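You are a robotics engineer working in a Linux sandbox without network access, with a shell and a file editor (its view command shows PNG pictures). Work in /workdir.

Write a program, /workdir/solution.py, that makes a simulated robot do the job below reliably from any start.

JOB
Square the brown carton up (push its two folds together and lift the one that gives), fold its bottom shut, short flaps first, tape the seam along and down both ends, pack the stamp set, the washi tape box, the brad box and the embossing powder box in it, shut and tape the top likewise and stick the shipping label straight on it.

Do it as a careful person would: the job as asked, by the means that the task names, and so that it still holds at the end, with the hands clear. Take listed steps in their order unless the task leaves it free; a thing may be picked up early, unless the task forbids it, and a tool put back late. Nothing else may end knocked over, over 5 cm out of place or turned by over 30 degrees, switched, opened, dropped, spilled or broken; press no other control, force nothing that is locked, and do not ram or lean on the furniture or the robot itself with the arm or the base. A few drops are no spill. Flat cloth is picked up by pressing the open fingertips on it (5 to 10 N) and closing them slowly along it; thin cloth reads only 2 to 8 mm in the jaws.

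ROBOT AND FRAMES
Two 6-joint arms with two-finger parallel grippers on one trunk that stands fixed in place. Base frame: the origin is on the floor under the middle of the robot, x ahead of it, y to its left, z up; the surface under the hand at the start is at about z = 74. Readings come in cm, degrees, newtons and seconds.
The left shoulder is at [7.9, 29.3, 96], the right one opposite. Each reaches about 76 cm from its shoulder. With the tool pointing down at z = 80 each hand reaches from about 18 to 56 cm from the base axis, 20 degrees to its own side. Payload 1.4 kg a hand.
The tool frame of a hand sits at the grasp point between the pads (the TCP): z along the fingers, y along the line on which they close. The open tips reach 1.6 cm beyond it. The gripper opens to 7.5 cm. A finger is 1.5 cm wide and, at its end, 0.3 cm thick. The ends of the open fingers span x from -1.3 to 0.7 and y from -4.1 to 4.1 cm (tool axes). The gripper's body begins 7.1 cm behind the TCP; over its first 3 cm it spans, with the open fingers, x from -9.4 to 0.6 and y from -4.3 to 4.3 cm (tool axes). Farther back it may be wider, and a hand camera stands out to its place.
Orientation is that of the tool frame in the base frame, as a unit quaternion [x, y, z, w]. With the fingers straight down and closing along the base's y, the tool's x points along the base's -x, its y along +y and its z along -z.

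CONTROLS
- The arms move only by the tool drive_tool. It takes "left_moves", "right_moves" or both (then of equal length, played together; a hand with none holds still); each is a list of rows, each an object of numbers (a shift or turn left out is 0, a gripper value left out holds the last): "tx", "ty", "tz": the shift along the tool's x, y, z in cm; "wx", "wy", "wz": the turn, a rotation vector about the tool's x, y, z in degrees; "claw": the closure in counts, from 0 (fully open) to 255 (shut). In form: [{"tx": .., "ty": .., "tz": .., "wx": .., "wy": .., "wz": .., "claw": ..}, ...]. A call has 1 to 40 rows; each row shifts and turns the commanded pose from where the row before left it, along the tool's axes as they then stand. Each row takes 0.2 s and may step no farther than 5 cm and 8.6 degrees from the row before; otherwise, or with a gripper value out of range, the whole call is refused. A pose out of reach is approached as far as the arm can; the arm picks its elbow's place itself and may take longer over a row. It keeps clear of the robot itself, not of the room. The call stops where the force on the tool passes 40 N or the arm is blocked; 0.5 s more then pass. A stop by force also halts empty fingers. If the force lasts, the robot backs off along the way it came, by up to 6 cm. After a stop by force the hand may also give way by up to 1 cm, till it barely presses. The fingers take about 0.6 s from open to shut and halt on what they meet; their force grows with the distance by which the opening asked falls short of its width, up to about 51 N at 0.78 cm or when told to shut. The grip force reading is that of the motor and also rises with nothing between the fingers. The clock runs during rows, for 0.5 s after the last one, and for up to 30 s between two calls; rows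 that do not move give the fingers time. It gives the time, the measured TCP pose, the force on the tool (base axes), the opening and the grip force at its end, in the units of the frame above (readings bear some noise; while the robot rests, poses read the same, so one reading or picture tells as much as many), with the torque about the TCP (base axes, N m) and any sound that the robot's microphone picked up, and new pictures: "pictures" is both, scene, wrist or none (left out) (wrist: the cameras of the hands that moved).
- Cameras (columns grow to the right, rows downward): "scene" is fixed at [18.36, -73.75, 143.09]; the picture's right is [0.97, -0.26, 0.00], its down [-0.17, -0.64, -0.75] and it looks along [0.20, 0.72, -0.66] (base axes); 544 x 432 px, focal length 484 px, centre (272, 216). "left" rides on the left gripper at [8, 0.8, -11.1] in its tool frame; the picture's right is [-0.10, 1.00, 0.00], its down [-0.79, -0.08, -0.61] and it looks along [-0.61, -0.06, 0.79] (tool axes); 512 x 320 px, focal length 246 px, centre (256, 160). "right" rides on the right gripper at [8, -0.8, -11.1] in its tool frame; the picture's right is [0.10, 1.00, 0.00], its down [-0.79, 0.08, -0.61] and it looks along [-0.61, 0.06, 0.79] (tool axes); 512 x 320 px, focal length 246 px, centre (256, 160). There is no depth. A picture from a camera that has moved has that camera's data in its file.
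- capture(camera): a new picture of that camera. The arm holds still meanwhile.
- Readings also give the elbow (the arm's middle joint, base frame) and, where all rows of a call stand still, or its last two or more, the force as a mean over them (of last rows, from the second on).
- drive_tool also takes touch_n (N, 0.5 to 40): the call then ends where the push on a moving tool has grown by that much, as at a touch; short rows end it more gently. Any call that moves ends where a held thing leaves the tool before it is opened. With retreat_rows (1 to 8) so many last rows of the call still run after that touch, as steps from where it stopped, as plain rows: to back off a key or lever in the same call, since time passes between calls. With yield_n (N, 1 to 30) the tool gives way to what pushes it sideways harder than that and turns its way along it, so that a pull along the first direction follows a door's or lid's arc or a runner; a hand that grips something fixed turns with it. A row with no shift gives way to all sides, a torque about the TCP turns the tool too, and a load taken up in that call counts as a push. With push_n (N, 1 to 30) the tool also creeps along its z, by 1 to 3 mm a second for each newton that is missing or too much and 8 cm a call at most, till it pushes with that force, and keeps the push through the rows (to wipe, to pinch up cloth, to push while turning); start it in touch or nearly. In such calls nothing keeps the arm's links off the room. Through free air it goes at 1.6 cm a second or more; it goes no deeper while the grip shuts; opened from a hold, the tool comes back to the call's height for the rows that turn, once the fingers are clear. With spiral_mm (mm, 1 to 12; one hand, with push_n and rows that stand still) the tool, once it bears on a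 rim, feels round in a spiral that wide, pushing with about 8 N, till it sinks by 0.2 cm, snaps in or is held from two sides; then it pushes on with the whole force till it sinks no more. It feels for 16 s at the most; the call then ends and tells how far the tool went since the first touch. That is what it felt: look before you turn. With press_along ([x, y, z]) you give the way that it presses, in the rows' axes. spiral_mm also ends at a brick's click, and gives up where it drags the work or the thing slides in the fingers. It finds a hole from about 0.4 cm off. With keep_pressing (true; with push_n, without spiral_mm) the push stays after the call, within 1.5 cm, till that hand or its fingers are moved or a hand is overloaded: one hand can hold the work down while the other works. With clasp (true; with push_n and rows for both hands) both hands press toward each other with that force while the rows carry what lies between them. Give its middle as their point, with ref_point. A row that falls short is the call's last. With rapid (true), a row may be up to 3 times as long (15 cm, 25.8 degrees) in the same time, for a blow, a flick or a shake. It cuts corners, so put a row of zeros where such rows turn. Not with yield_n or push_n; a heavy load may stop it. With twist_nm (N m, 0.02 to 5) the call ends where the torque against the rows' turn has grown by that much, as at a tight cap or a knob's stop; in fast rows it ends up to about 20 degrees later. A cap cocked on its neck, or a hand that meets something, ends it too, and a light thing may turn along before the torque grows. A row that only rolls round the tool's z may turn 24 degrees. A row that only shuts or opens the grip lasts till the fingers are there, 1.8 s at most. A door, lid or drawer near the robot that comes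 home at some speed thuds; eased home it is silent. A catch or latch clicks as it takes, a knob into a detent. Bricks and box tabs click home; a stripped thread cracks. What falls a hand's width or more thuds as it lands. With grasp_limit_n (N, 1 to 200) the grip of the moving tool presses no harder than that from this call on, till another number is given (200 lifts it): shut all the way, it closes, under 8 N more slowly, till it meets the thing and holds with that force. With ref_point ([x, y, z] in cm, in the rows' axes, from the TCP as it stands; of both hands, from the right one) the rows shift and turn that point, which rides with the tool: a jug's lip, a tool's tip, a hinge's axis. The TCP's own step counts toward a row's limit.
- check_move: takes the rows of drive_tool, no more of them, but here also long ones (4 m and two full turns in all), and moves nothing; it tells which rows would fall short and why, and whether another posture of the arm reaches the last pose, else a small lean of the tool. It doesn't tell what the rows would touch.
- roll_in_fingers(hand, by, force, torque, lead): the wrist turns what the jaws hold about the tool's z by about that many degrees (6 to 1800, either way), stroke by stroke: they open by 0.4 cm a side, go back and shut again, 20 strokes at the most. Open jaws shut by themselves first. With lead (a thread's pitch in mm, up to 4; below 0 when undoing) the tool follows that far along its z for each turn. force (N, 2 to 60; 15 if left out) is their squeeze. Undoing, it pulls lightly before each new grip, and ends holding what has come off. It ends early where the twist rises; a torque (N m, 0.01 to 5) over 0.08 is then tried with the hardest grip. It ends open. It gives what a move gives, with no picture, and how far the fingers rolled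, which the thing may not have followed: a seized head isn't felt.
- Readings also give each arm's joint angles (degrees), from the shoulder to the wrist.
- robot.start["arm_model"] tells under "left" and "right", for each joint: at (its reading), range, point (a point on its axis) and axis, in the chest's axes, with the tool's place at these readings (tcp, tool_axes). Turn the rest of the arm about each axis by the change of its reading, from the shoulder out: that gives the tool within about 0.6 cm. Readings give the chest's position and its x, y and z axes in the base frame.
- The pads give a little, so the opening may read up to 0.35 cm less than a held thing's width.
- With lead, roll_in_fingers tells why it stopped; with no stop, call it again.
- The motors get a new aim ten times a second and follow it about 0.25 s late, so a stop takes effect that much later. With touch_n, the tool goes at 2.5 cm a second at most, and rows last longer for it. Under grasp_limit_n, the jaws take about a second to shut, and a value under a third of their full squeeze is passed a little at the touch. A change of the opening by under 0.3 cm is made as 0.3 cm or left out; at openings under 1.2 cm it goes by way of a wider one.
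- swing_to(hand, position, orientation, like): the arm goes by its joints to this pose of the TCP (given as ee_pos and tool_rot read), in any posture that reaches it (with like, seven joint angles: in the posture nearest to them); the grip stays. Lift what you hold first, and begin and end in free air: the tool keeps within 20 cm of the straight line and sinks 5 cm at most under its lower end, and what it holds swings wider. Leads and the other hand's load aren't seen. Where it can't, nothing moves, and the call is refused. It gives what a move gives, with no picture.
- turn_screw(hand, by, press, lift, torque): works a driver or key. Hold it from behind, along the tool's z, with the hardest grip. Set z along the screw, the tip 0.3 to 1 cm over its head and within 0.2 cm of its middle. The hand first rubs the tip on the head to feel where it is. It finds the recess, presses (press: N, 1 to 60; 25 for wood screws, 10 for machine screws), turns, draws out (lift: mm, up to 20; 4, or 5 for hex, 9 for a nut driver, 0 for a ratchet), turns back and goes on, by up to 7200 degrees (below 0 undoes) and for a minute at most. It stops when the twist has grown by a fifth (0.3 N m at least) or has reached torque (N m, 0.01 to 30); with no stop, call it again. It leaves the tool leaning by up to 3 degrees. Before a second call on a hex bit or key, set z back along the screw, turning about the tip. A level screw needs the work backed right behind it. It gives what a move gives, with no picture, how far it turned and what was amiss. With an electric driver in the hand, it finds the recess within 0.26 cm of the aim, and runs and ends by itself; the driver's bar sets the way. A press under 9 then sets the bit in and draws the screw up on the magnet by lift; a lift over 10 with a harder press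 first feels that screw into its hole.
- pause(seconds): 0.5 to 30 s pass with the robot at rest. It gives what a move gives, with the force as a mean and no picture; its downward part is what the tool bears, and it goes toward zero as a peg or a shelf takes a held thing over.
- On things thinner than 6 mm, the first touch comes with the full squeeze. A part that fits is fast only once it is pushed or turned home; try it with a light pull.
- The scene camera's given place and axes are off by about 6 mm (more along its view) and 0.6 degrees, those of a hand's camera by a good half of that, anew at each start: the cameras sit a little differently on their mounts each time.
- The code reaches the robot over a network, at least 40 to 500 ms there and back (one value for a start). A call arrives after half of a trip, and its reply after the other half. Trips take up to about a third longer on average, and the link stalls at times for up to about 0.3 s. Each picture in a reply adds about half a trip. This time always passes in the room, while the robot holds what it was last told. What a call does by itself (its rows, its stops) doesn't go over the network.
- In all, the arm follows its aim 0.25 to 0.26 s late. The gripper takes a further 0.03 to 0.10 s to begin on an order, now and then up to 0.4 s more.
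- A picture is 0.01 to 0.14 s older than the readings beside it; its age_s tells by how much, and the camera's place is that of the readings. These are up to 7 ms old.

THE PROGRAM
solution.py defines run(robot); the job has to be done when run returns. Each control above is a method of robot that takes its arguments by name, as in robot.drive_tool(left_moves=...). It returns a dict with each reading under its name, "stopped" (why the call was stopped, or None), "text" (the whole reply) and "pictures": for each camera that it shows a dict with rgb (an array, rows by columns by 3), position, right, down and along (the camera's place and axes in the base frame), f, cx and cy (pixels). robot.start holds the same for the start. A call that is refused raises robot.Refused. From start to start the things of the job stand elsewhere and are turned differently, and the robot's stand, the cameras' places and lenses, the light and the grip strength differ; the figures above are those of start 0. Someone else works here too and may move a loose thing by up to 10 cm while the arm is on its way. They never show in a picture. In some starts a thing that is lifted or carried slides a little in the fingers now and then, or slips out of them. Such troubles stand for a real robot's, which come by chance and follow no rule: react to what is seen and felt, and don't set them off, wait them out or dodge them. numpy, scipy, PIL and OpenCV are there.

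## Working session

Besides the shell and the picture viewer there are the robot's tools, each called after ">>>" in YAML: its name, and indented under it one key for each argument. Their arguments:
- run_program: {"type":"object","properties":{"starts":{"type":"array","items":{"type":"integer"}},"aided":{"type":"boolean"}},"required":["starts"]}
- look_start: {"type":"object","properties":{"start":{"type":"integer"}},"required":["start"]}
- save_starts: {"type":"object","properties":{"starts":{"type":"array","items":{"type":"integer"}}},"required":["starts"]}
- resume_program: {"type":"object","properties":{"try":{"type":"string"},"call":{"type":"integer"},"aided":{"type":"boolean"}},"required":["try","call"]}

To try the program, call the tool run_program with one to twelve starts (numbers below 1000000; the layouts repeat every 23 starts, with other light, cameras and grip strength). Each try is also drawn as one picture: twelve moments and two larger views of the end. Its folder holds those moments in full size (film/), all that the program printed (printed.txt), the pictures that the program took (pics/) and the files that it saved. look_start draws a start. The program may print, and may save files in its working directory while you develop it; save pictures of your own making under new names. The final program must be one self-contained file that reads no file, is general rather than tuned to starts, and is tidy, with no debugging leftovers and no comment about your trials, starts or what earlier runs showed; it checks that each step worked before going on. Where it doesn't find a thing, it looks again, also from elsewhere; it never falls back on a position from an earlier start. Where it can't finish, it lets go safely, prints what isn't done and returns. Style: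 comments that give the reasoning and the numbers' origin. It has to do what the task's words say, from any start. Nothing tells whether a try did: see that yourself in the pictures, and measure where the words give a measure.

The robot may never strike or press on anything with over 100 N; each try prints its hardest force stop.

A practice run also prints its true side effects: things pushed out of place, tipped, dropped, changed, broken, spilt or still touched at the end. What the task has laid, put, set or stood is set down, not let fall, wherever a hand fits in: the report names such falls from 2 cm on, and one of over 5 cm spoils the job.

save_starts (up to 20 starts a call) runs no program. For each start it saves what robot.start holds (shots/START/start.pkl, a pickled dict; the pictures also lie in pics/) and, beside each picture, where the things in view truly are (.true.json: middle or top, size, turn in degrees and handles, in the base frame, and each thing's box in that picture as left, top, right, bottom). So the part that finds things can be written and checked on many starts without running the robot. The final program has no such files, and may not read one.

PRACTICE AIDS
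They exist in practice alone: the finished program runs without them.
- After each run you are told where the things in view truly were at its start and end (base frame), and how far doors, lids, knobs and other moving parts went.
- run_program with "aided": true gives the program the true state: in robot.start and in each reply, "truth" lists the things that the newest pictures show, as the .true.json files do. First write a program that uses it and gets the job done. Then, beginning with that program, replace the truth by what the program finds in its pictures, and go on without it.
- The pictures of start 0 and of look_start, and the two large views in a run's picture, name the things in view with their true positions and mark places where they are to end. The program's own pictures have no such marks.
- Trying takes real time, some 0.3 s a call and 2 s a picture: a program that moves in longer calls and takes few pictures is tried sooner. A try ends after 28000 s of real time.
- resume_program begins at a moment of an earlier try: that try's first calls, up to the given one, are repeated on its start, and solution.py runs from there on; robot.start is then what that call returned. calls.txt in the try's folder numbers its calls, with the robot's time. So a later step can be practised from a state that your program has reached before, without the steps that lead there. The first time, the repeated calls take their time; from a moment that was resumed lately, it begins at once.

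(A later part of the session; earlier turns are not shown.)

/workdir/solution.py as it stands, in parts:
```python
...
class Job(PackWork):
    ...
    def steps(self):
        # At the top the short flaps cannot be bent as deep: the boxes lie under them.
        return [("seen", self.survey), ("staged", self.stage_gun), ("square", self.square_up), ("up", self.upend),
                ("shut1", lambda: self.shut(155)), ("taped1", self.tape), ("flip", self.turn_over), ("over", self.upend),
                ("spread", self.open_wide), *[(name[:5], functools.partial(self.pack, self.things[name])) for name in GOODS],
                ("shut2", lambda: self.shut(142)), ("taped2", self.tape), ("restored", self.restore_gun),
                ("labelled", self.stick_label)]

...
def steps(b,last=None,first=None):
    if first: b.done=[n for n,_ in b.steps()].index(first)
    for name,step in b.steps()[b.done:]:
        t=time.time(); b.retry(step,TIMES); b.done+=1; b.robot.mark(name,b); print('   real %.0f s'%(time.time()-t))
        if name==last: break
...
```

```bash
cd /workdir && cat src/g_tape.py
```

```text
# ---------------------------------------------------------------------- taping

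# The gun's handle is taken with the camera over the roll: only so can the wrist turn it nose down.
GRIP, HOLD, HANDLE_WIDTH = V(-5.8, -1.7, -0.4), Ry(-20) @ np.diag([1.0, -1.0, -1.0]), 2.1
GUN_WEIGHT, GUN_MIDDLE = 4.5, V(2.5, 0, 0)
GUN_BALLS = np.array([(*p, 2.8) for p in ring(ROLL, 2.3)[::3]] + [(x, -1.8, 0, 1.7) for x in range(-14, -2, 3)]
                     + [(*p, z, 1.3) for p in (ROLLER[:2], (12.5, -2.8), (10.5, -3.5)) for z in (-1.6, 0, 1.6)])
NOSE_DOWN = frame(-X, -Z)  # the gun's axes in the carton's
# The roller's way: y, z over the rim, the gun's lean, and the push along y and downward. The roller's radius
# is 1.2. On the far wall the gun has to lean by over 50 degrees, or its blade meets the rim and cuts.
WALL, TOP, TAIL, NEAR_LEAN, FAR_LEAN = END + 1.2, CARD + 1.5, 5.2, 20, -55
OWN_TAIL = 3.2  # lower down the roller may be on the other strip's tail, and a snap there means no gap
FIRST_HALF = [(-7, 15), (-3.5, 5)]
SECOND_HALF = [(0, -5), (3, -15), (6, -33), (9.5, FAR_LEAN)]
CUT = [(WALL + 1.5, -5, -45), (WALL + 4.5, -4, -35), (WALL + 4, 5, -25)]
STICK, PRESS = 6, 15  # N: tape takes from about 4 on; the left hand keeps the carton from sliding away under that
BAND = np.linspace(V(10.3, -2, 0.1), V(13.1, -5.9, 0.1), 8)  # the middle of the tape between the roll and the roller
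TAPE_WIDTH = 4.8


class TapeWork(CartonWork):
    def __init__(self, robot):
        super().__init__(robot)
        self.gun_home = self.gun_rest = None
        self.hold = HOLD  # the tool's axes in the gun's frame
        self.steer = 0.0  # how far beside the seam the roller is sent, so that it runs on it
        self.strips = 0

    def gun_point(self, point, p, G, push=O):
        """The aim that brings this point of the held gun to p, with the gun's axes G."""
        return Aim(p, G @ self.hold, (point - GRIP) @ self.hold, push)

    def gun_balls(self):
        return np.c_[(GUN_BALLS[:, :3] - GRIP) @ self.hold, GUN_BALLS[:, 3]]

    def bear_gun(self):
        self.right.load, self.right.cargo = (GUN_WEIGHT, (GUN_MIDDLE - GRIP) @ self.hold), self.gun_balls()

    # ------------------------------------------------------- the gun on the table

    def slide_aim(self, place, way):
        back, pitch = way
        p, G = self.gun.on_table(place)
        return Aim(p + G @ V(-back, *GRIP[1:]), G @ Ry(-pitch) @ DOWN, O)

    def plan_slide(self, start, goal):
        def rate(way):
            aims = [self.slide_aim(place, way) for place in (start, goal)]
            return self.rate(self.right, aims + [backed(aim, 10) for aim in aims], self.obstacles(self.gun)[1:], (), 5)

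        return best(itertools.product((7.5, 10, 12.5), (0, 15, -10, 30)), rate, 3)

    def slide_gun(self, goal):
        arm, start = self.right, self.gun.place()
        way, rating = self.plan_slide(start, goal)
        if rating < -0.5:
            raise Trouble("the tape gun is out of reach")
        self.seize(arm, self.gun, lambda place: self.slide_aim(place, way), 5.5, HANDLE_WIDTH)
        self.move({arm: [self.slide_aim(start + share * (goal - start), way) for share in (0.33, 0.67, 1)]}, 1, 3)
        self.settle(arm, within=0.6)
        self.gun.p, self.gun.R = self.gun.on_table(goal)
        self.let_go(arm, 5)
        self.watch(self.gun, arm)

    def lift_aims(self, place, tip):
        """The gun would sag in the jaws if lifted flat, so it is first tipped up on the rim of its roll."""
        p, G = self.gun.on_table(place)
        rim = ROLL + V(0, 4.9, -2.8)
        aims = [self.gun_point(rim, p + G @ rim, G @ Rx(-angle)) for angle in (0, tip)]
        return aims + [aims[1].moved(9 * Z)]

    def plan_lift(self, place):
        def rate(tip):
            aims = self.lift_aims(place, tip)
            rating = self.rate(self.right, aims + [backed(aims[0], 10)], self.obstacles(self.gun)[1:], (), 5)
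            return rating * min(1, tip / 60)**2

        return best((70, 60, 45), rate, 2.6)

    def stage_gun(self):
        """Slide it aside, out of the carton's way, and turn it till the wrist can take it."""
        self.watch(self.gun, self.right)
        start = self.gun.place()
        if self.gun_home is None:
            self.gun_home = start
        roll = self.gun.on_table(self.gun_home)[0] + Rz(self.gun_home[2]) @ ROLL
        boxes, trial = self.obstacles(self.gun)[1:] + STAND, make_things()["tape gun"]

        def rate(place):
            trial.p, trial.R = trial.on_table(place)
            balls = np.c_[trial.p + GUN_BALLS[:, :3] @ trial.R.T, GUN_BALLS[:, 3]]
            rating = min(self.plan_lift(place)[1], 1 + clearance(balls, boxes))
            return min(rating, self.plan_slide(start, place)[1], self.plan_slide(self.gun_home, place)[1]) \
                if rating > 0 else rating

        # The table is only known to reach as far as the handle lay, 6 cm beyond the roll's middle.
        options = sorted(itertools.product(range(0, -17, -4), (-6, -3, 0, 3), range(10, 71, 5)),
                         key=lambda o: -o[0] / 2 + 2 * o[1] + o[2] / 5)
        places = [V(*(roll + V(dx, dy, 0) - Rz(self.gun_home[2] + a) @ ROLL)[:2], self.gun_home[2] + a)
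                  for dx, dy, a in options if roll[0] + dx > self.near_edge + 3]
        goal, rating = best(places, rate, 2.6)
        self.note("stage", start, goal, rating)
        if rating < 0:
            raise Trouble("no place from which to take the tape gun")
        self.slide_gun(goal)

    def restore_gun(self):
        for _ in range(3):
            self.watch(self.gun, self.right)
            off = self.gun.place() - self.gun_home
            if norm(off[:2]) < 2 and abs(wrap(off[2])) < 10:
                return
            self.slide_gun(self.gun.place() - V(*off[:2], wrap(off[2])))
        raise Trouble("the tape gun is not back in its place")

    def take_gun(self):
        arm = self.right
        self.watch(self.gun, arm)
        if self.plan_lift(self.gun.place())[1] < 0.5:
            self.stage_gun()
        tip = self.plan_lift(self.gun.place())[0]
        self.seize(arm, self.gun, lambda place: self.lift_aims(place, tip)[0], 5.5, HANDLE_WIDTH)
        _, tipped, up = self.lift_aims(self.gun.place(), tip)
        self.move({arm: tipped}, swing=4)
        self.bear_gun()
        self.gun_rest, self.gun.p, self.put_back = self.gun.place(), None, self.lay_gun_down
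        self.move({arm: up}, step=1.5)

    def lay_gun_down(self):
        arm = self.right
        flat, tipped, up = self.lift_aims(self.gun_rest, self.plan_lift(self.gun_rest)[0])
        if arm.width > HANDLE_WIDTH / 2:
            self.go({arm: up}, pace=0.7)
            self.move({arm: tipped}, step=1)
            arm.load = None
            self.move({arm: flat}, swing=4)
        self.gun.p, self.gun.R = self.gun.on_table(self.gun_rest)
        self.hold = HOLD
        self.let_go(arm, 5.5)

    # -------------------------------------------------------- the gun in the hand

    def measure_gun(self, views):
        """The gun turns in the jaws at times, and the roller has to keep within 1.4 cm of the seam.

        The band of tape is found in the same pictures as the carton, so the camera's own error cancels.
        """
        p, R = self.right.pose()
        across, angles = np.arange(-3.9, 4, 0.2), np.arange(-25, 25, 0.25)
        inside = np.abs(across) < TAPE_WIDTH / 2
        points = p + np.array([(BAND[:, None] + across[:, None] * Z - GRIP) @ (R @ HOLD.T @ Ry(a)).T for a in angles])
        scores = sum(view.shows("tape", points).mean(1) @ np.where(inside, 1, -1.5) for view in views) / inside.sum()
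        if scores.max() < 0.4:
            raise Trouble("cannot see how the tape gun sits in the hand")
        angle = angles[scores > 0.85 * scores.max()].mean()
        self.hold = Ry(-angle) @ HOLD
        self.bear_gun()
        self.note("gun", angle, scores.max(), len(views))
        if abs(angle) > 12:
            raise Trouble("the tape gun has turned in the jaws")

    def gun_aim(self, carton, y, z, lean, along=0.0, down=0.0):
        G = carton.R
        return self.gun_point(ROLLER, carton.p + G @ V(0, y, HEIGHT / 2 + z), G @ Rx(lean) @ NOSE_DOWN, G @ V(0, along, -down))

    @staticmethod
    def press_aim(carton, way, up=0.0, force=0.0):
        """The left fingertips on the top, at x and y, the hand swung, laid over and rolled so far."""
        x, y, swing, lean, roll = way
        return Aim(carton.p + carton.R @ V(x, y, HEIGHT / 2 + CARD + up),
                   carton.R @ Rz(-swing) @ Rx(-lean) @ Rz(-roll) @ DOWN,
                   V(0.6, 0, 1.6) if roll > 45 else V(-0.3, 0.3, 1.6), -force * Z)

    def plan_taping(self, carton):
        """The left hand first holds both flaps ahead of the gun, then the far one beside the gun's way."""
        shut = carton.folded(0, 90, 90)
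        boxes, left, right = self.obstacles(self.carton), self.left, self.right
        top = [(y, TOP, lean, 1, STICK) for y, lean in FIRST_HALF[-1:] + SECOND_HALF[1::2]]
        keys = [(-WALL - 2.5, -TAIL, NEAR_LEAN), (-WALL, -TAIL, NEAR_LEAN, STICK), *top, (WALL, -TAIL, FAR_LEAN, -STICK), *CUT[1:]]
        near, far = ([self.gun_aim(shut, *key) for key in part] for part in (keys[:3], keys[2:]))
        with as_if_holding(right, self.gun_balls()):
            ratings = [self.rate(right, near + far[1:], boxes, (), HANDLE_WIDTH)]
            if ratings[0] < 0:
                return None, ratings[0]

            def rate(way, guns, width, force):
                aims = [self.press_aim(shut, way, *key) for key in ((0,), (0, force), (6.5 if width else 3,))]
                rating = self.rate(left, aims, boxes, shut.boxes(), width)
                widths = {left: width / 2, right: HANDLE_WIDTH}
                return min(rating, *(2 * self.apart({left: aims[0], right: gun}, widths) - 1 for gun in guns)) \
                    if rating > 0 else rating

            ahead = best([(0, 6, 0, lean, 90) for lean in (40, 48, 32, 56)], lambda way: rate(way, near, 7, PRESS), 2.5)
            beside = best([(5.6, y, swing, lean, roll) for y in (6, 8.5) for lean in (77, 68, 55) for roll in (90, 15)
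                           for swing in (40, 50, 30, 20)], lambda way: rate(way, far, 0, PRESS), 2)
        return (ahead[0], beside[0]), min(*ratings, ahead[1], beside[1])

    def roll(self, *keys, step=0.5):
        """Move the roller through these keys; gives the y and z that it has got to."""
        carton, aside = self.carton, (0, 0, 0.7, -0.7)[self.strips % 4]
        aims = [self.gun_aim(carton, *key) for key in keys]
        self.move({self.right: [aim.moved((self.steer + aside) * carton.R[:, 0], aim.push) for aim in aims]}, step=step, swing=3)
        x, y, z = carton.R.T @ (self.right.point() - carton.p) - HEIGHT / 2 * Z
        self.steer = np.clip(self.steer - 0.6 * (x - aside), -1, 1)
        self.note("roll", keys[-1], V(x, y, z))
        return y, z

    def roll_along(self, keys, y, z):
        """Along the top, from the height that the roller has been found at, so that it presses as much as told."""
        for goal, lean in keys:
            if goal > y:
                y, z = self.roll((goal, min(z, TOP + 0.5), lean, 1, STICK))
        return z

    def roll_up(self):
        """Up the near wall. The arm is soft, so the wall is felt for and the roller pressed down only past the rim."""
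        wall = self.roll((-WALL, -TAIL, NEAR_LEAN), (-WALL, -TAIL, NEAR_LEAN, 4))[0]
        if abs(wall + WALL) > 2.5:
            raise Trouble("the roller missed the carton's end")
        for force in STICK + V(0, 1, 2):
            self.roll((wall, -TAIL, NEAR_LEAN, force))
            if "rip" in self.heard:
                break
        else:
            raise Trouble("the tape does not take")
        self.roll((wall, -OWN_TAIL, NEAR_LEAN, force, -1))
        self.heard = []
        self.roll((wall, -1, NEAR_LEAN, force, -1), (wall, -0.5, NEAR_LEAN, 4, -1))
        for height in np.arange(0.2, 4, 0.6):
            y, z = self.roll((wall, height, NEAR_LEAN, 3, -0.5))
            if y > wall + 1.5 and z > 0.8:
                return self.roll_along(FIRST_HALF, *self.roll((y, TOP, NEAR_LEAN, 0, STICK)))
        raise Trouble("the roller does not get over the rim")

    def roll_down(self, top):
        """Over the far rim till the roller drops, and only well below it hard against the wall, or it would jump back up."""
        top = self.roll_along(SECOND_HALF, -END, top)
        for ahead in np.arange(10, 15, 0.7):
            wall, z = self.roll((ahead, top, FAR_LEAN, 0.5, 3), step=0.3)
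            if z < top - 0.9:
                break
        else:
            raise Trouble("the roller does not find the far rim")
        for down in np.arange(2.5, 7, 0.6):
            wall, z = self.roll((wall, top - down, FAR_LEAN, -1.5, 0.5), step=0.3)
            if z < top - 2.6:
                break
        else:
            raise Trouble("the roller does not get down the far end")
        before = len(self.heard)
        self.roll((wall, z, FAR_LEAN, -STICK, 1), (wall, -OWN_TAIL, FAR_LEAN, -STICK, 1), step=0.3)
        whole = "snap" not in self.heard and "rip" in self.heard[before:] and self.heard.count("rip") >= 8
        self.note("heard", self.heard)
        self.roll((wall, -TAIL, FAR_LEAN, -STICK, 1), step=0.3)
        return whole

    def lay_strip(self):
        """Up the near end, along the seam, down the far end. Tape rips as it comes off the roll, and snaps at a gap."""
        left, right = self.arms
        waiting = [self.gun_aim(self.carton, -WALL - gap, z, NEAR_LEAN) for z in (1, -2, -5) for gap in (6, 4.5)]
        self.go({right: best(waiting, lambda aim: self.rate(right, [aim], self.obstacles(), (), HANDLE_WIDTH), 2.5)[0]}, pace=0.7)
        points = np.vstack([self.carton.corners()[::3], np.tile(right.point(), (12, 1))])
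        views = sum((self.peer(left, points, 30, 46, unit(self.carton.R @ V(0, -slant, -1)), 0.2) for slant in (0.2, 0.7)), [])
        self.measure_gun(self.watch_carton(left, views=views))
        carton = self.carton
        ways, rating = self.plan_taping(carton)
        if rating < -0.5:
            raise Trouble("no room for the tape gun")
        ahead, beside = ways

        def press(way, *keys):
            self.move({left: [self.press_aim(carton, way, *key) for key in keys]}, step=0.8)
            self.note("press", carton.R.T @ (left.point() - left.aim.p))

        self.go({left: self.press_aim(carton, ahead, 8)}, {left: 7})
        self.check_carton()
        self.watched, self.doubts = [], [carton.folded(0, 54, 54), carton.folded(0, 90, 90)]
        press(ahead, (6.5,), (3, 3), (0, 9), (0, PRESS))
        if left.point()[2] > left.aim.p[2] + 1.8:
            raise Trouble("the long flaps do not lie down")
        self.grip({left: 3.5})
        carton.flaps[0, ::2], self.heard, self.steer = 90, [], 0
        self.move({right: [self.gun_aim(carton, -WALL - gap, -TAIL, NEAR_LEAN) for gap in (4, 2.5)]})
        self.settle(right)
        top = self.roll_up()
        press(ahead, (0,), (4,))
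        self.go({left: self.press_aim(carton, beside, 3)}, {left: 0})
        press(beside, (0,), (0, PRESS))
        whole = self.roll_down(top)
        self.roll(*CUT)
        press(beside, (0,), (3,))
        self.park(left)
        if not whole:
            raise Trouble("the tape did not stick all the way")

    def bare_spots(self, views, path, normal):
        """How many points of a line on the carton look like the bare card beside it in every picture that has them."""
        carton, differences = self.carton, []
        for view in views:
            points = carton.p + (path[:, None] + np.outer((-4.2, -3.6, -1.2, -0.6, 0.6, 1.2, 3.6, 4.2), X)) @ carton.R.T
            pixels = view.project(points)
            if unit(view.eye[0] - points.mean((0, 1))) @ carton.R @ normal > 0.2:
                shade = np.log(view.rgb[view.index(pixels)] + 4.0)
                beside = [np.linalg.norm(shade[:, 2:6].mean(1) - side.mean(1), axis=1) for side in (shade[:, :2], shade[:, 6:])]
                differences.append(np.where(view.sees(pixels).all(1), np.min(beside, axis=0), -1))
        self.note("bare", normal, *[str(np.round(10 * d).astype(int)) for d in differences])
        most = np.max(differences + [np.full(len(path), -1)], axis=0)
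        return ((0 <= most) & (most < 0.17)).sum()

    def check_tape(self):
        """Look at the seam and at both ends."""
        carton = self.carton
        ends = {arm: V(0, arm.sign * END, HEIGHT / 2) - np.outer((1, 2, 3, 4), Z) for arm in self.arms}
        views = sum((self.peer(arm, carton.p + ends[arm] @ carton.R.T, 22, 44, unit(carton.R @ V(0, -arm.sign, -1)), 0.3)
                     for arm in self.arms), [])
        views += self.watch_carton(*self.arms)
        bare = self.bare_spots(views, V(0, 0, HEIGHT / 2 + CARD) + np.outer(np.arange(-9, 10), Y), Z)
        if bare + sum(self.bare_spots(views, ends[arm], arm.sign * Y) for arm in self.arms) > 1:
            raise Trouble("there is a gap in the tape")

    def tape(self):
        self.bring(lambda carton: self.plan_taping(carton)[1], (35, 28, 42, 20), V(43, -18))
        self.take_gun()
        try:
            self.lay_strip()
            self.lay_gun_down()
            self.check_tape()
        except Trouble:
            self.strips += 1
            raise
        self.strips = 0
```

```bash
cd /workdir && cat src/h_pack.py src/i_job.py src/dev.py exp/common.py tools/world.py
```

```text
# --------------------------------------------------------------------- packing

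# For each box: its place in the carton, and the grip (pitch, and how far off its middle) with which the hand
# fits in. The low ones go under the near short flap and the far end stays empty, so both flaps can bend deep.
SLOTS = dict(zip(GOODS, (((2.7, -5.3), (10, 2)), ((-2.9, 1.2), (0, -1)), ((-3.0, -5.9), (18, 0)), ((2.9, 2.6), (-2, -2)))))
SIDE_TILT = 13  # the hand leans to the middle, clear of the long flaps


class PackWork(TapeWork):
    def __init__(self, robot):
        super().__init__(robot)
        self.lifted = []  # the boxes that have been held over the carton
        self.label_stage = "on the feeder"

    @staticmethod
    def box_aim(thing, p, R, way):
        """The fingers 1.9 cm deep on the box's long sides; the jaws straighten a box that lies askew in them."""
        pitch, along, turned = way
        I = R @ Rz(turned)
        return Aim(p + R @ V(along * np.sign(cos(turned)), 0, thing.height - 0.3), I @ Ry(pitch) @ DOWN, O)

    def rate_grip(self, arm, thing, place, way):
        aim = self.box_aim(thing, *thing.on_table(place), way)
        return self.rate(arm, [aim, backed(aim, 3), backed(aim, 10), aim.moved(7 * Z)], self.obstacles(thing)[1:], (), 6.8)

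    def slot_aims(self, carton, thing):
        """From above the flaps down to the floor."""
        (x, y), grip = SLOTS[thing.name]
        length, width, height = thing.solids[0][1]
        z = CARD - HEIGHT / 2 + height / 2 * cos(SIDE_TILT) + width / 2 * sin(SIDE_TILT)
        tilt = np.sign(x) * SIDE_TILT
        return [self.box_aim(thing, carton.p + carton.R @ V(x * across, y * along, z + up), carton.R @ Ry(-lean) @ Rz(90), (*grip, 0))
                for across, along, up, lean in ((0.1, 0.7, 17.5, 22), (0.2, 0.85, 11, 4 + tilt / 3), (1, 1, 5, tilt), (1, 1, 0, tilt))]

    def rate_packing(self, carton):
        aims = [aim for name in GOODS for aim in self.slot_aims(carton, self.things[name])]
        return self.rate(self.right, aims, self.obstacles(self.carton)[1:], (), 5)

    def pick(self, arm, thing, way):
        self.seize(arm, thing, lambda place: self.box_aim(thing, *thing.on_table(place), way), 6.8, thing.solids[0][1][1])
        p, R = arm.aim.pose()
        arm.cargo = np.c_[(thing.boxes()[0].corners() - p) @ R, np.full(8, 0.3)]
        self.put_back = functools.partial(self.set_down, arm, thing, arm.aim, thing.place())
        self.move({arm: arm.aim.moved(7 * Z)})

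    def set_down(self, arm, thing, aim, place):
        if arm.width > 1.5:
            self.go({arm: aim.moved(7 * Z)}, but=[thing])
            self.move({arm: aim.moved(1.5 * Z)})
            self.settle(arm)
            self.move({arm: aim.moved(-0.3 * Z)}, step=0.6)
            thing.p, thing.R = thing.on_table(place)
        self.let_go(arm, 6.5)

    def plan_direct(self, thing, place):
        ways = [(*SLOTS[thing.name][1], turned) for turned in (0, 180)]
        return best(ways, lambda way: self.rate_grip(self.right, thing, place, way), 3)

    def relay(self, thing):
        """Set a box down where the right hand can take it the way it has to go in."""
        start, boxes = thing.place(), self.obstacles(thing)[1:] + STAND
        spots = [V(x, y, TABLE + 2) for x in np.arange(self.near_edge + 1, 58, 2.5) for y in np.arange(-44, start[1] + 12, 2.5)]
        spots = [p for p in spots if clearance(V(*p, 6)[None], boxes) > 0]
        spots.sort(key=lambda p: norm(p[:2] - start[:2]))
        goals = [place for p in spots for place in (V(*p[:2], yaw) for yaw in range(-90, 90, 30))
                 if self.plan_direct(thing, place)[1] > 2]
        grips = [(arm, (-pitch, 0, turned + skew)) for skew in (0, 20, -20) for pitch in (0, 15, 30, -15, 45, -30, 60)
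                 for turned in (0, 180) for arm in self.arms]
        grips = [(arm, way, self.rate_grip(arm, thing, start, way) - abs(wrap(way[2], 180)) / 25) for arm, way in grips]
        grips = sorted((g for g in grips if g[2] > -0.5), key=lambda g: -min(g[2], 2.5))[:8]

        def rate(option):
            (arm, way, rating), goal, turned = option
            return min(rating + 1, self.rate_grip(arm, thing, goal, (way[0], 0, turned)))

        option, rating = best(itertools.product(grips, goals, (0, 180)), rate, 2.2)
        self.note("relay", thing, start, len(goals), len(grips), option and (option[0][0].side, option[0][1:], option[1:]), rating)
        if rating < 0:
            raise Trouble("the %s is out of reach" % thing.name)
        (arm, way, _), goal, turned = option
        self.park(self.other(arm))
        self.pick(arm, thing, way)
        self.set_down(arm, thing, self.box_aim(thing, *thing.on_table(goal), (way[0], 0, turned)), goal)

    def fetch(self, thing):
        """Get a box into the right hand."""
        for _ in range(4):
            self.watch(thing, min(self.arms, key=lambda a: norm(shoulder(a.sign) - thing.p)))
            way, rating = self.plan_direct(thing, thing.place())
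            if rating > 0.8:
                self.park(self.left)
                return self.pick(self.right, thing, way)
            self.relay(thing)
        raise Trouble("the right hand cannot take the " + thing.name)

    def lower(self, thing):
        """Set the box on the carton's floor; if it lands on a neighbour or a flap, try a little beside."""
        arm, carton = self.right, self.carton
        above, entry, hover, floor = self.slot_aims(carton, thing)
        self.go({arm: above}, but=[thing])
        self.check_carton()
        self.lifted.append(thing)
        self.settle(arm)
        self.move({arm: entry}, step=1.2)
        for aside in np.sign(SLOTS[thing.name][0][0]) * V(0, 0.6, -0.6, 1.1):
            self.move({arm: hover.moved(aside * carton.R[:, 0])}, step=1.2)
            self.settle(arm, within=0.3)
            self.move({arm: floor.moved(aside * carton.R[:, 0])}, step=0.8)
            self.note("slot", thing, carton.R.T @ (arm.point() - arm.aim.p))
            if arm.point()[2] < floor.p[2] + 1.2:
                break
        else:
            self.move({arm: [hover, entry, above]}, step=1.5)
            raise Trouble("the %s does not go down" % thing.name)
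        arm.cargo, self.put_back = arm.cargo[:0], None
        self.grip({arm: arm.width + 1.1})
        self.move({arm: [hover, entry, above]}, step=1.5)

    def in_carton(self, thing):
        """Whether a third of the box's top, at least, shows through the carton's opening."""
        carton = self.carton
        grid = np.array(list(itertools.product(np.arange(-6.5, 7, 0.5), np.arange(-9.5, 10, 0.5), [3 - HEIGHT / 2])))
        points = carton.p + grid @ carton.R.T
        for attempt in range(4):
            for view in self.peer(self.right, points[::40], 28, 42, lean=0.25) if attempt else self.look(self.right):
                shown = view.shows(thing.name, points) & ~carton.hides(view.eye[0], points, -1)
                self.note("inside", thing, shown.sum() / 4)
                if shown.sum() / 4 > 10:
                    return True
        return False

    def pack(self, thing):
        self.know_carton()
        if thing not in self.lifted or not self.in_carton(thing):
            self.bring(self.rate_packing, (15, 25, 5), V(41, -14))
            self.fetch(thing)
            self.lower(thing)
            if not self.in_carton(thing):
                raise Trouble("the %s is not in the carton" % thing.name)
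        thing.p = None

    # ------------------------------------------------------------------ labelling

    @staticmethod
    def label_aim(p, R, x, z, pitch):
        """The fingers one above the other, pointing along the label."""
        return Aim(p + R @ V(x, 0, z), R @ Ry(-pitch) @ Rz(-90) @ DOWN, O)

    def laying_aims(self, carton):
        """The label hangs from the fingers, so its far end lands first and the hand backs away as it sinks."""
        top, R = carton.p + (HEIGHT / 2 + CARD) * Z, carton.R @ Rz(-90)
        return [self.label_aim(top, R, x, z, 55) for x, z in ((-2.5, 13), (-2.5, 9), (-3, 7), (-4, 5), (-5, 3), (-5.5, 1.6))]

    @staticmethod
    def dab_aim(carton, x, y, up=0.0, force=0.0):
        return Aim(carton.p + carton.R @ V(x, y, HEIGHT / 2 + CARD + up), carton.R @ Ry(-28) @ Rx(10) @ DOWN, TIP, -force * Z)

    def rate_labelling(self, carton):
        boxes, aims = self.obstacles(self.carton), self.laying_aims(carton)
        return min(self.rate(self.left, aims[::5] + [aims[-1].moved(4 * carton.R[:, 1])], boxes),
                   self.rate(self.right, [self.dab_aim(carton, *key) for key in ((0, -12, 6), (2.5, 4.5), (-2.5, -4.5))], boxes))

    def peel_label(self):
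        """Pinch the edge that stands off the feeder, and draw the label off its backing."""
        left, label = self.left, self.label
        self.watch(label, left)

        def pinch(back, up=0.0):
            R = label.R if label.R[0, 0] > 0 else label.R @ Rz(180)
            return self.label_aim(label.p, R, -5.7 - back, 0.4 + up, 62)

        self.go({left: pinch(7, 3.5)}, {left: 3})
        if self.look(left)[0].shows("white", label.p + (CUBE * (9, 6, 0)) @ label.R.T).mean() < 0.5:
            raise Trouble("the label is not where it was")
        self.move({left: pinch(3, 0.6)})
        self.settle(left)
        self.move({left: pinch(0)}, step=0.8)
        self.settle(left)
        self.grip({left: 0})
        self.move({left: [pinch(3, 1.5), pinch(8, 5), pinch(12, 12)]}, step=0.8)
        self.note("peeled", left.width)
        self.label_stage = "in the hand"
        left.cargo = np.array([(0, 0, z, 4) for z in (4, 8)], float)

    def lay_label(self):
        """It sticks to the lower finger too, so the right hand pins it while the left one lets go."""
        left, right, carton = self.left, self.right, self.carton
        aims = self.laying_aims(carton)
        self.go({left: aims[0].moved(3 * Z), right: self.dab_aim(carton, 0, -14, 6)}, {right: 0}, pace=0.6)
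        self.check_carton()
        left.cargo = left.cargo[:0]
        self.move({left: aims[0]})
        self.settle(left)
        self.note("hanging")
        self.move({left: aims[1:]}, step=0.7)
        self.note("laid")
        self.move({right: [self.dab_aim(carton, 0, 0, *key) for key in ((4,), (0,), (0, 10))]}, step=1)
        self.grip({left: 1.2})
        self.label_stage = "on the carton"
        self.move({left: [aims[-1].moved(4 * carton.R[:, 1]), aims[-1].moved(8 * carton.R[:, 1] + 5 * Z)]}, step=0.8)
        self.move({right: [self.dab_aim(carton, 0, 0), self.dab_aim(carton, 0, 0, 3)]})
        self.park(left)

    def stick_label(self):
        if self.label_stage == "on the feeder":
            self.bring(self.rate_labelling, (25, 15, 35), V(40, -14))
            self.peel_label()
        if self.label_stage == "in the hand":
            self.watched or self.watch_carton(self.right)
            self.lay_label()
        # Wiping would drag the carton along, so the label is dabbed down.
        for x, y in ((0, 4.3), (2.3, 4.3), (2.3, -4.3), (-2.3, -4.3), (-2.3, 4.3)):
            self.move({self.right: [self.dab_aim(self.carton, x, y, *key) for key in ((3,), (0,), (0, 7), (0,), (3,))]}, step=1.5)
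        self.park(self.right)


# --------------------------------------------------------------------- the job


class Job(PackWork):
    def rate_flaps(self, carton):
        rating = self.rate_deep(carton)
        for plan in (self.plan_shorts, self.plan_longs):
            rating = min(rating, plan(carton)[1]) if rating > 0 else rating
        return rating

    def measure_flaps(self):
        """The angles of the upper flaps: the long ones, and the short ones unless those hide them."""
        views, flaps = self.know_carton(), self.carton.flaps[0]
        for k in (0, 2, 1, 3):
            if k % 2 == 0 or flaps[::2].max() < 30:
                flaps[k] = flap_angle(self.carton, views, k)
        self.note("flaps", flaps)
        return flaps[::2], flaps[1::2]

    def shut(self, deepest):
        """Fold the upper end's flaps, the short ones first. Unless these rest at 83 degrees, the long ones jam on them."""
        self.bring(self.rate_flaps, (15, 25, 5), V(41, -14))
        longs, shorts = self.measure_flaps()
        if longs.max() < 30:
            if shorts.min() < 35:
                self.fold_pair(self.plan_shorts(self.carton))
                if self.measure_flaps()[1].min() < 30:
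                    raise Trouble("a short flap has not been folded")
            self.bend_shorts(deepest, 20)
            if self.measure_flaps()[1].min() < 72:
                raise Trouble("a short flap springs back too far")
        self.fold_pair(self.plan_longs(self.carton))
        if self.measure_flaps()[0].min() < 30:
            raise Trouble("a long flap has not been folded")

    def turn_over(self):
        """Name the other end the one in hand; upend() then brings it up."""
        self.carton.R = self.carton.R @ Ry(180)
        self.carton.flaps = self.carton.flaps[::-1, [2, 1, 0, 3]]

    def open_wide(self):
        self.bring(lambda carton: min(self.rate_packing(carton), self.plan_shorts(carton, 40)[1], self.rate_flaps(carton)), (15, 25, 5), V(41, -14))
        self.spread_shorts()
        if self.measure_flaps()[1].max() > -12:
            raise Trouble("the short flaps do not stay spread")

    def steps(self):
        # At the top the short flaps cannot be bent as deep: the boxes lie under them.
        return [("seen", self.survey), ("staged", self.stage_gun), ("square", self.square_up), ("up", self.upend),
                ("shut1", lambda: self.shut(155)), ("taped1", self.tape), ("flip", self.turn_over), ("over", self.upend),
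                ("spread", self.open_wide), *[(name[:5], functools.partial(self.pack, self.things[name])) for name in GOODS],
                ("shut2", lambda: self.shut(142)), ("taped2", self.tape), ("restored", self.restore_gun),
                ("labelled", self.stick_label)]

# ------------------------------------------------------------------ dev only
import pickle, base64, zlib, traceback, time
np.set_printoptions(precision=2, suppress=True, linewidth=200)
RESUME = None
CAL = None

def enc(o, memo):
    if isinstance(o, Spy): return ('__spy__',)
    if isinstance(o, (list, tuple)) and not hasattr(o, '_fields'): return type(o)(enc(x, memo) for x in o)
    if isinstance(o, dict): return ('__dict__', [(enc(k, memo), enc(v, memo)) for k, v in o.items()])
    if type(o).__name__ in globals() and globals()[type(o).__name__] is type(o) and hasattr(o, '__dict__'):
        if id(o) in memo: return ('__ref__', id(o))
        memo[id(o)] = 1
        return ('__obj__', id(o), type(o).__name__, enc({k: v for k, v in o.__dict__.items() if not k.startswith('_')}, memo))
    return o

def dec(o, memo, spy):
    if isinstance(o, tuple) and len(o) and isinstance(o[0], str):
        if o[0] == '__spy__': return spy
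        if o[0] == '__dict__': return {dec(k, memo, spy): dec(v, memo, spy) for k, v in o[1]}
        if o[0] == '__ref__': return memo[o[1]]
        if o[0] == '__obj__':
            memo[o[1]] = x = object.__new__(globals()[o[2]]); x.__dict__.update(dec(o[3], memo, spy)); return x
    if isinstance(o, (list, tuple)): return type(o)(dec(x, memo, spy) for x in o)
    if isinstance(o, dict): return {k: dec(v, memo, spy) for k, v in o.items()}
    return o

class Spy:
    def __init__(s, robot):
        s.r = robot; s.start = robot.start; s.Refused = robot.Refused; s.n = 0; s.truth = {}; s.marks = {}; s.log = []; s.last = {}
        s.take(robot.start, 'start')
    def take(s, r, tag):
        if 'left_ee_pos' in r: s.last = {k: v for k, v in r.items() if k not in ('pictures', 'truth', 'text')}
        for t in r.get('truth') or []: s.truth[t['name']] = t
        if r.get('pictures'):
            pics = {k: dict(v, rgb=cv2.imencode('.png', v['rgb'])[1]) for k, v in r['pictures'].items()}
            s.log.append(dict(n=s.n, tag=tag, pictures=pics, truth=r.get('truth'), last=s.last))
        if r.get('stopped') or 'short' in r.get('text', '') or 'sound' in r.get('text', '') or 'heard' in r.get('text', ''):
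            print('   >>#%d' % s.n, [l[:230] for l in r['text'].split('\n') if not l.startswith(('left_', 'right_', 'chest', 'time_s', 'right joints', 'left joints', 'pictures', 'stops so'))])
        return r
    def __getattr__(s, name):
        f = getattr(s.r, name)
        def call(**k):
            r = f(**k); s.n += 1
            return s.take(r, k.get('camera', name))
        return call
    def mark(s, name, state):
        s.marks[name] = zlib.compress(pickle.dumps(dict(n=s.n, truth=s.truth, last=s.last, state=enc(state, {}))))
        print('MARK', name, s.n, 't', s.last.get('time_s'))
    def resume(s):
        d = pickle.loads(zlib.decompress(base64.b64decode(RESUME))); s.n, s.truth, s.last = d['n'], d['truth'], d['last']
        return dec(d['state'], {}, s)
    def save(s):
        pickle.dump(s.marks, open('marks.pkl', 'wb')); pickle.dump(s.log, open('log.pkl', 'wb'))

def tell(b, *arms, tag=''):
    for a in arms or b.arms:
        print('#%d' % b.robot.n, tag, a.side[0], 'aim', np.round(a.aim.p, 1), 'err', a.point() - a.aim.p, np.round(rotvec(a.pose()[1] @ a.aim.R.T), 1), 'push', np.round(a.push(), 1), 'w', a.width, 'q', np.round(a.q).astype(int))

def snap(b, *cams):
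    for c in cams: b.robot.capture(camera=c)

def angles(b, *cams):
    snap(b, *cams); T = b.robot.truth
    print('#%d   ang' % b.robot.n, ' '.join(f"{''.join(w[0] for w in n.split()[2:])}={t['now']:.0f}" for n, t in sorted(T.items()) if 'now' in t and not n.endswith(('back wall', 'left wall'))), [v for k, v in T.get('brown carton', {}).items() if k in ('centre', 'yaw', 'tilt')])

def run(robot):
    spy = Spy(robot); b = None
    try:
        b = spy.resume() if RESUME else begin(spy)
        main(b)
    except Exception:
        print(traceback.format_exc()[-700:])
        for c in ('scene', 'left', 'right'): robot.capture(camera=c)
    finally:
        pass
        spy.save()

def fmt(a):
    if isinstance(a,Carton): return 'C(%.1f,%.1f,%.1f s%.0f)'%(*a.p[:2],heading(a.R),a.shear)
    if isinstance(a,Thing): return a.name[:5]
    if isinstance(a,(float,np.floating)): return '%.2g'%a if abs(a)<1 else '%.1f'%a
    if isinstance(a,np.ndarray): return '['+' '.join('%.1f'%x for x in a.ravel())+']'
    if isinstance(a,(tuple,list)): return '('+' '.join(map(fmt,a))+')'
    return str(a)
def truth_line(b):
    T=b.robot.truth
    if 'brown carton left wall' not in T or 'brown carton right wall' not in T: return ''
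    l,r=[V(*T['brown carton %s wall'%s]['centre']) for s in SIDES]; y=(l-r)*np.sign((l-r)[1]); m=(l+r)/2
    A=lambda n:'%.0f'%T['brown carton '+n]['now'] if 'brown carton '+n in T else '?'
    return 'true(%.1f,%.1f,%.1f,%.1f) s%s'%(*m,np.degrees(np.arctan2(-y[0],y[1])),A('right wall'))+''.join(' %s:'%e[0]+'/'.join(A('%s %s flap'%(w,e)) for w in ('left','right','front','back')) for e in ('bottom','top'))
class Dev(Job):
    def note(s,tag,*a):
        extra=''
        if tag in ('lift','up','over','carried','shorts','flat') and FILM: snap(s,'scene','left')
        if tag in QUIET: return
        if tag in ('roll','press') and ROLLS: snap(s,*ROLLS); extra=truth_line(s)
        if tag=='pair' and PAIR: snap(s,'scene'); extra=truth_line(s)
        if tag in ('watch','shear','lift','up','over','carried','shorts','flat'): extra=truth_line(s)
        if tag=='gun':
            t=s.robot.truth.get('red tape gun'); T=s.robot.truth
            if t and 'brown carton left wall' in T and 'brown carton right wall' in T:
                G=s.right.pose()[1]@s.hold.T; hx=unit(V(*t['centre'])-V(*t['handles'][0])); rl=V(*t['centre'])+G@ROLLER+14.15*(hx@G[:,2])*G[:,2]
                l,r=[V(*T['brown carton %s wall'%k]['centre']) for k in SIDES]; y=unit((l-r)*np.sign((l-r)[1])); c=s.carton
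                extra='lateral error %.2f'%((rl-(l+r)/2)@np.cross(y,Z)-(s.right.point()-c.p)@c.R[:,0])
        if tag=='flaps': extra=truth_line(s)
        if tag in ('peeled','hanging','laid'): snap(s,'scene','left','right')
        print('#%d'%s.robot.n,tag,*map(fmt,a),extra)
TIMES=4; FILM=False; PAIR=False; ROLLS=(); QUIET=('pair',)
def begin(spy):
    b=Dev(spy); b.done=0; return b
def steps(b,last=None,first=None):
    if first: b.done=[n for n,_ in b.steps()].index(first)
    for name,step in b.steps()[b.done:]:
        t=time.time(); b.retry(step,TIMES); b.done+=1; b.robot.mark(name,b); print('   real %.0f s'%(time.time()-t))
        if name==last: break
# planning-only dry run over layouts: world.py 0-22 [from_step] [-v]
exec(open('/workdir/tools/lib.py').read())
import sys
LAY=json.load(open('/workdir/tools/layouts.json')); VERB='-v' in sys.argv
def fmt(a):
    if isinstance(a,Carton): return 'C(%.0f,%.0f,%.0f)'%(*a.p[:2],heading(a.R))
    if isinstance(a,Thing): return a.name[:5]
    if isinstance(a,(float,np.floating)): return '%.1f'%a
    if isinstance(a,np.ndarray): return str(np.round(a,1).tolist())
    if isinstance(a,(tuple,list)): return '('+' '.join(map(fmt,a))+')'
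    return str(a)
SHOW=os.environ.get('SHOW','bring').split(',')
class Rb:
    def pause(s,**k): pass
class FV:
    def shows(s,*a): return V(1)
class Dry(Job):
    def note(s,*a):
        if a[0] in SHOW or VERB: s.out.append(' '.join(map(fmt,a)))
    def survey(s):
        L=s.L
        for k,x in L['things'].items(): t=s.things[k]; t.p,t.R=t.on_table(V(*x))
        if s.label.R[0,0]<0: s.label.R=s.label.R@Rz(180)
        s.gun.p,s.gun.R=s.gun.on_table(V(37.4+L['dx'],-46.9+L['dy'],10))
        s.carton=Carton(O,Ry(-90),2).placed(L['flat'][:2],L['flat'][2]); s.fixtures=[]
        s.near_edge=16+L['dx']
        s.fixtures=[Box(V(L['leaf'],-18.4+L['dy'],TABLE)+share*V(14.6,0,26.5)+10*X,np.eye(3),(21,43,3.4)) for share in np.linspace(.06,.95,8)]
        s.park(*s.arms,claws=dict.fromkeys(s.arms,0))
    def look(s,*c): s.pics+=len(c); return []
    def watch(s,t,arm): s.peer(arm,t.p[None],24,38)
    def watch_carton(s,*arms,views=()):
        if not views:
            for a in arms: s.peer(a,s.carton.corners(),30,48)
        s.watched=[1]; s.doubts=[]; return []
    def pause(s,t): pass
    def measure_flaps(s): s.know_carton(); return s.carton.flaps[0,::2],s.carton.flaps[0,1::2]
    def in_carton(s,t): return True
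    def bare_spots(s,*a): return 0
    def look(s,*c): s.pics+=len(c); return [FV()] if traceback.extract_stack()[-2].name=='peel_label' else []
    def roll(s,*keys,step=.5):
        y,z=Job.roll(s,*keys,step=step); s.heard.append('rip')
        if keys[-1][2]==NEAR_LEAN and z>.5 and y<-11: return y+2,1.6
        if y>10.5 and z>1: return 11.6,0
        return y,z
    def check_carton(s): s.pics+=3
    def confirm(s,t,a): s.expect=HANDLE_WIDTH if t is s.gun else 0 if t is s.label else t.solids[0][1][1]
    def measure_shear(s,v): pass
    def measure_gun(s,v): pass
    def drag(s,g): s.out.append('drag '+fmt(g)); Job.drag(s,g)
    def play(s,poses,claws=None,**k):
        s.calls+=1; s.rows+=len(next(iter(poses.values())))
        for arm,P in poses.items():
            m=min(min((q-Q_LOW).min(),(Q_HIGH-q).min(),8*sp) for q,sp in (inverse(arm.sign,*x) for x in P))
            if m<1.05: s.out.append('!!margin %s %.1f %s'%(arm.side,m,'.'.join(f.name for f in traceback.extract_stack()[-5:-2])))
            arm.q=arm.joints(arm.aim)[0]; arm.reading=arm.q.copy()
            if claws and arm in claws:
                arm.width=claws[arm] or s.expect*(traceback.extract_stack()[-3].name=='seize')
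        r=s.room({a:a.q for a in poses},s.fixtures)
        if r<0.3: s.out.append('!!room %.1f %s'%(r,'.'.join(f.name for f in traceback.extract_stack()[-5:-2])))
def mk(n):
    r=Rb(); r.start=pickle.load(open(f'/workdir/shots/{n}/start.pkl','rb')); b=Dry(r); b.L=LAY[str(n)]; b.out=[]; b.calls=b.rows=b.pics=b.expect=0
    return b
def empty():
    b=mk(13); b.survey(); b.fixtures=[]; b.carton=None
    for t in b.things.values(): t.p=None
    return b
def grid(f,yaws,xs=range(50,29,-2),ys=range(-2,-31,-2)):
    print('   '+'  '.join(('yaw %d'%a).ljust(len(ys)) for a in yaws),' y',ys[0],'..',ys[-1])
    for x in xs:
        print(x,'  '.join(''.join('.' if r<0 else str(int(r)) for r in (f(x,y,a) for y in ys)) for a in yaws))
def go(n):
    b=mk(n)
    t0=time.time(); ok=True
    for name,step in b.steps():
        t=time.time()
        try: step()
        except Trouble as e: b.out.append('FAIL %s: %s %s'%(name,e,[f.name for f in traceback.extract_tb(e.__traceback__)[1:]])); ok=False; break
        except Exception: b.out.append(traceback.format_exc()[-260:]); ok=False; break
        if time.time()-t>8: b.out.append('%s %.0fs'%(name,time.time()-t))
        if name==STOP: break
    return '%d %s %.0fs calls %d rows %d pics %d | '%(n,'ok' if ok else 'BAD',time.time()-t0,b.calls,b.rows,b.pics)+' | '.join(dict.fromkeys(b.out))
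STOP=([a for a in sys.argv[2:] if a[0]!='-']+[None])[0]
if __name__=='__main__':
    from multiprocessing import Pool
    ns=list(range(23)) if sys.argv[1]=='all' else list(map(int,sys.argv[1].split(',')))
    with Pool(2) as p:
        for o in p.imap(go,ns): print(o,flush=True)
```

```bash
cd /workdir && cat tools/out.sh tools/build.py tools/pics.py; ls runs | tail -5; cat > exp/full.py <<'E'
QUIET=('pair','roll','press','heard','bare','ways','touch','flat')
def main(b):
    steps(b)
E
python tools/build.py exp/full.py && wc solution.py
```

```text
#!/bin/bash
d=$(ls -d /workdir/runs/* | tail -1); [ -n "$1" ] && d=$(ls -d /workdir/runs/$(printf %03d $((10#${1%%:*})))_start$([[ $1 == *:* ]] && echo ${1##*:} || echo "*") | tail -1)
grep -v "^[ .]*$" $d/printed.txt | cut -c1-${2:-190}
# build.py exp/eN.py [run[:start] mark]
import sys,pickle,base64,glob,zlib,os
s=''.join(open(f).read() for f in sorted(glob.glob('src/[a-z]_*.py')))+open('src/dev.py').read()+open('exp/common.py').read()+open(sys.argv[1]).read()
if len(sys.argv)>2:
    r=sys.argv[2].split(':'); d=glob.glob(f'runs/{int(r[0]):03d}_start'+(r[1] if len(r)>1 else '*'))[0]
    m=pickle.load(open(d+'/marks.pkl','rb'))[sys.argv[3]]
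    s=s.replace('RESUME = None','RESUME = %r'%base64.b64encode(m).decode())
    print('resume',d,pickle.loads(zlib.decompress(m))['n'])
open('solution.py','w').write(s)
# pics.py run cols scale call[:cam] ...   (pictures by call number from log.pkl)
import sys,glob,pickle,cv2,numpy as np
r=sys.argv[1].split(':'); L=pickle.load(open(glob.glob(f'/workdir/runs/{int(r[0]):03d}_start'+(r[1] if len(r)>1 else '*')+'/log.pkl')[0],'rb'))
cols=int(sys.argv[2]); s=float(sys.argv[3]); ims=[]
if len(sys.argv)==4: print(' '.join('%d%s'%(e['n'],k[0]) for e in L for k in e['pictures'])); sys.exit()
for a in sys.argv[4:]:
    n,*c=a.split(':'); lo,hi=(n.split('-')*2)[:2]
    for e in L:
        for k,p in e['pictures'].items():
            if int(lo)<=e['n']<=int(hi) and (not c or k[0] in c[0]):
                i=cv2.imdecode(p['rgb'],1)[...,::-1]; i=cv2.resize(i,None,fx=s,fy=s,interpolation=cv2.INTER_CUBIC if s>1 else cv2.INTER_AREA).copy()
                cv2.putText(i,'%d %s'%(e['n'],k),(3,12),0,.42,(0,255,255),1); ims.append(i)
h=max(i.shape[0] for i in ims); w=max(i.shape[1] for i in ims); M=np.zeros(((len(ims)+cols-1)//cols*h,cols*w,3),'u1')
for k,i in enumerate(ims): r,c=divmod(k,cols); M[r*h:r*h+i.shape[0],c*w:c*w+i.shape[1]]=i
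cv2.imwrite('/workdir/v/a.png',M)
080_start13
081_start13
082_start13
083_start13
084_start13
  2421  15410 121812 solution.py
```

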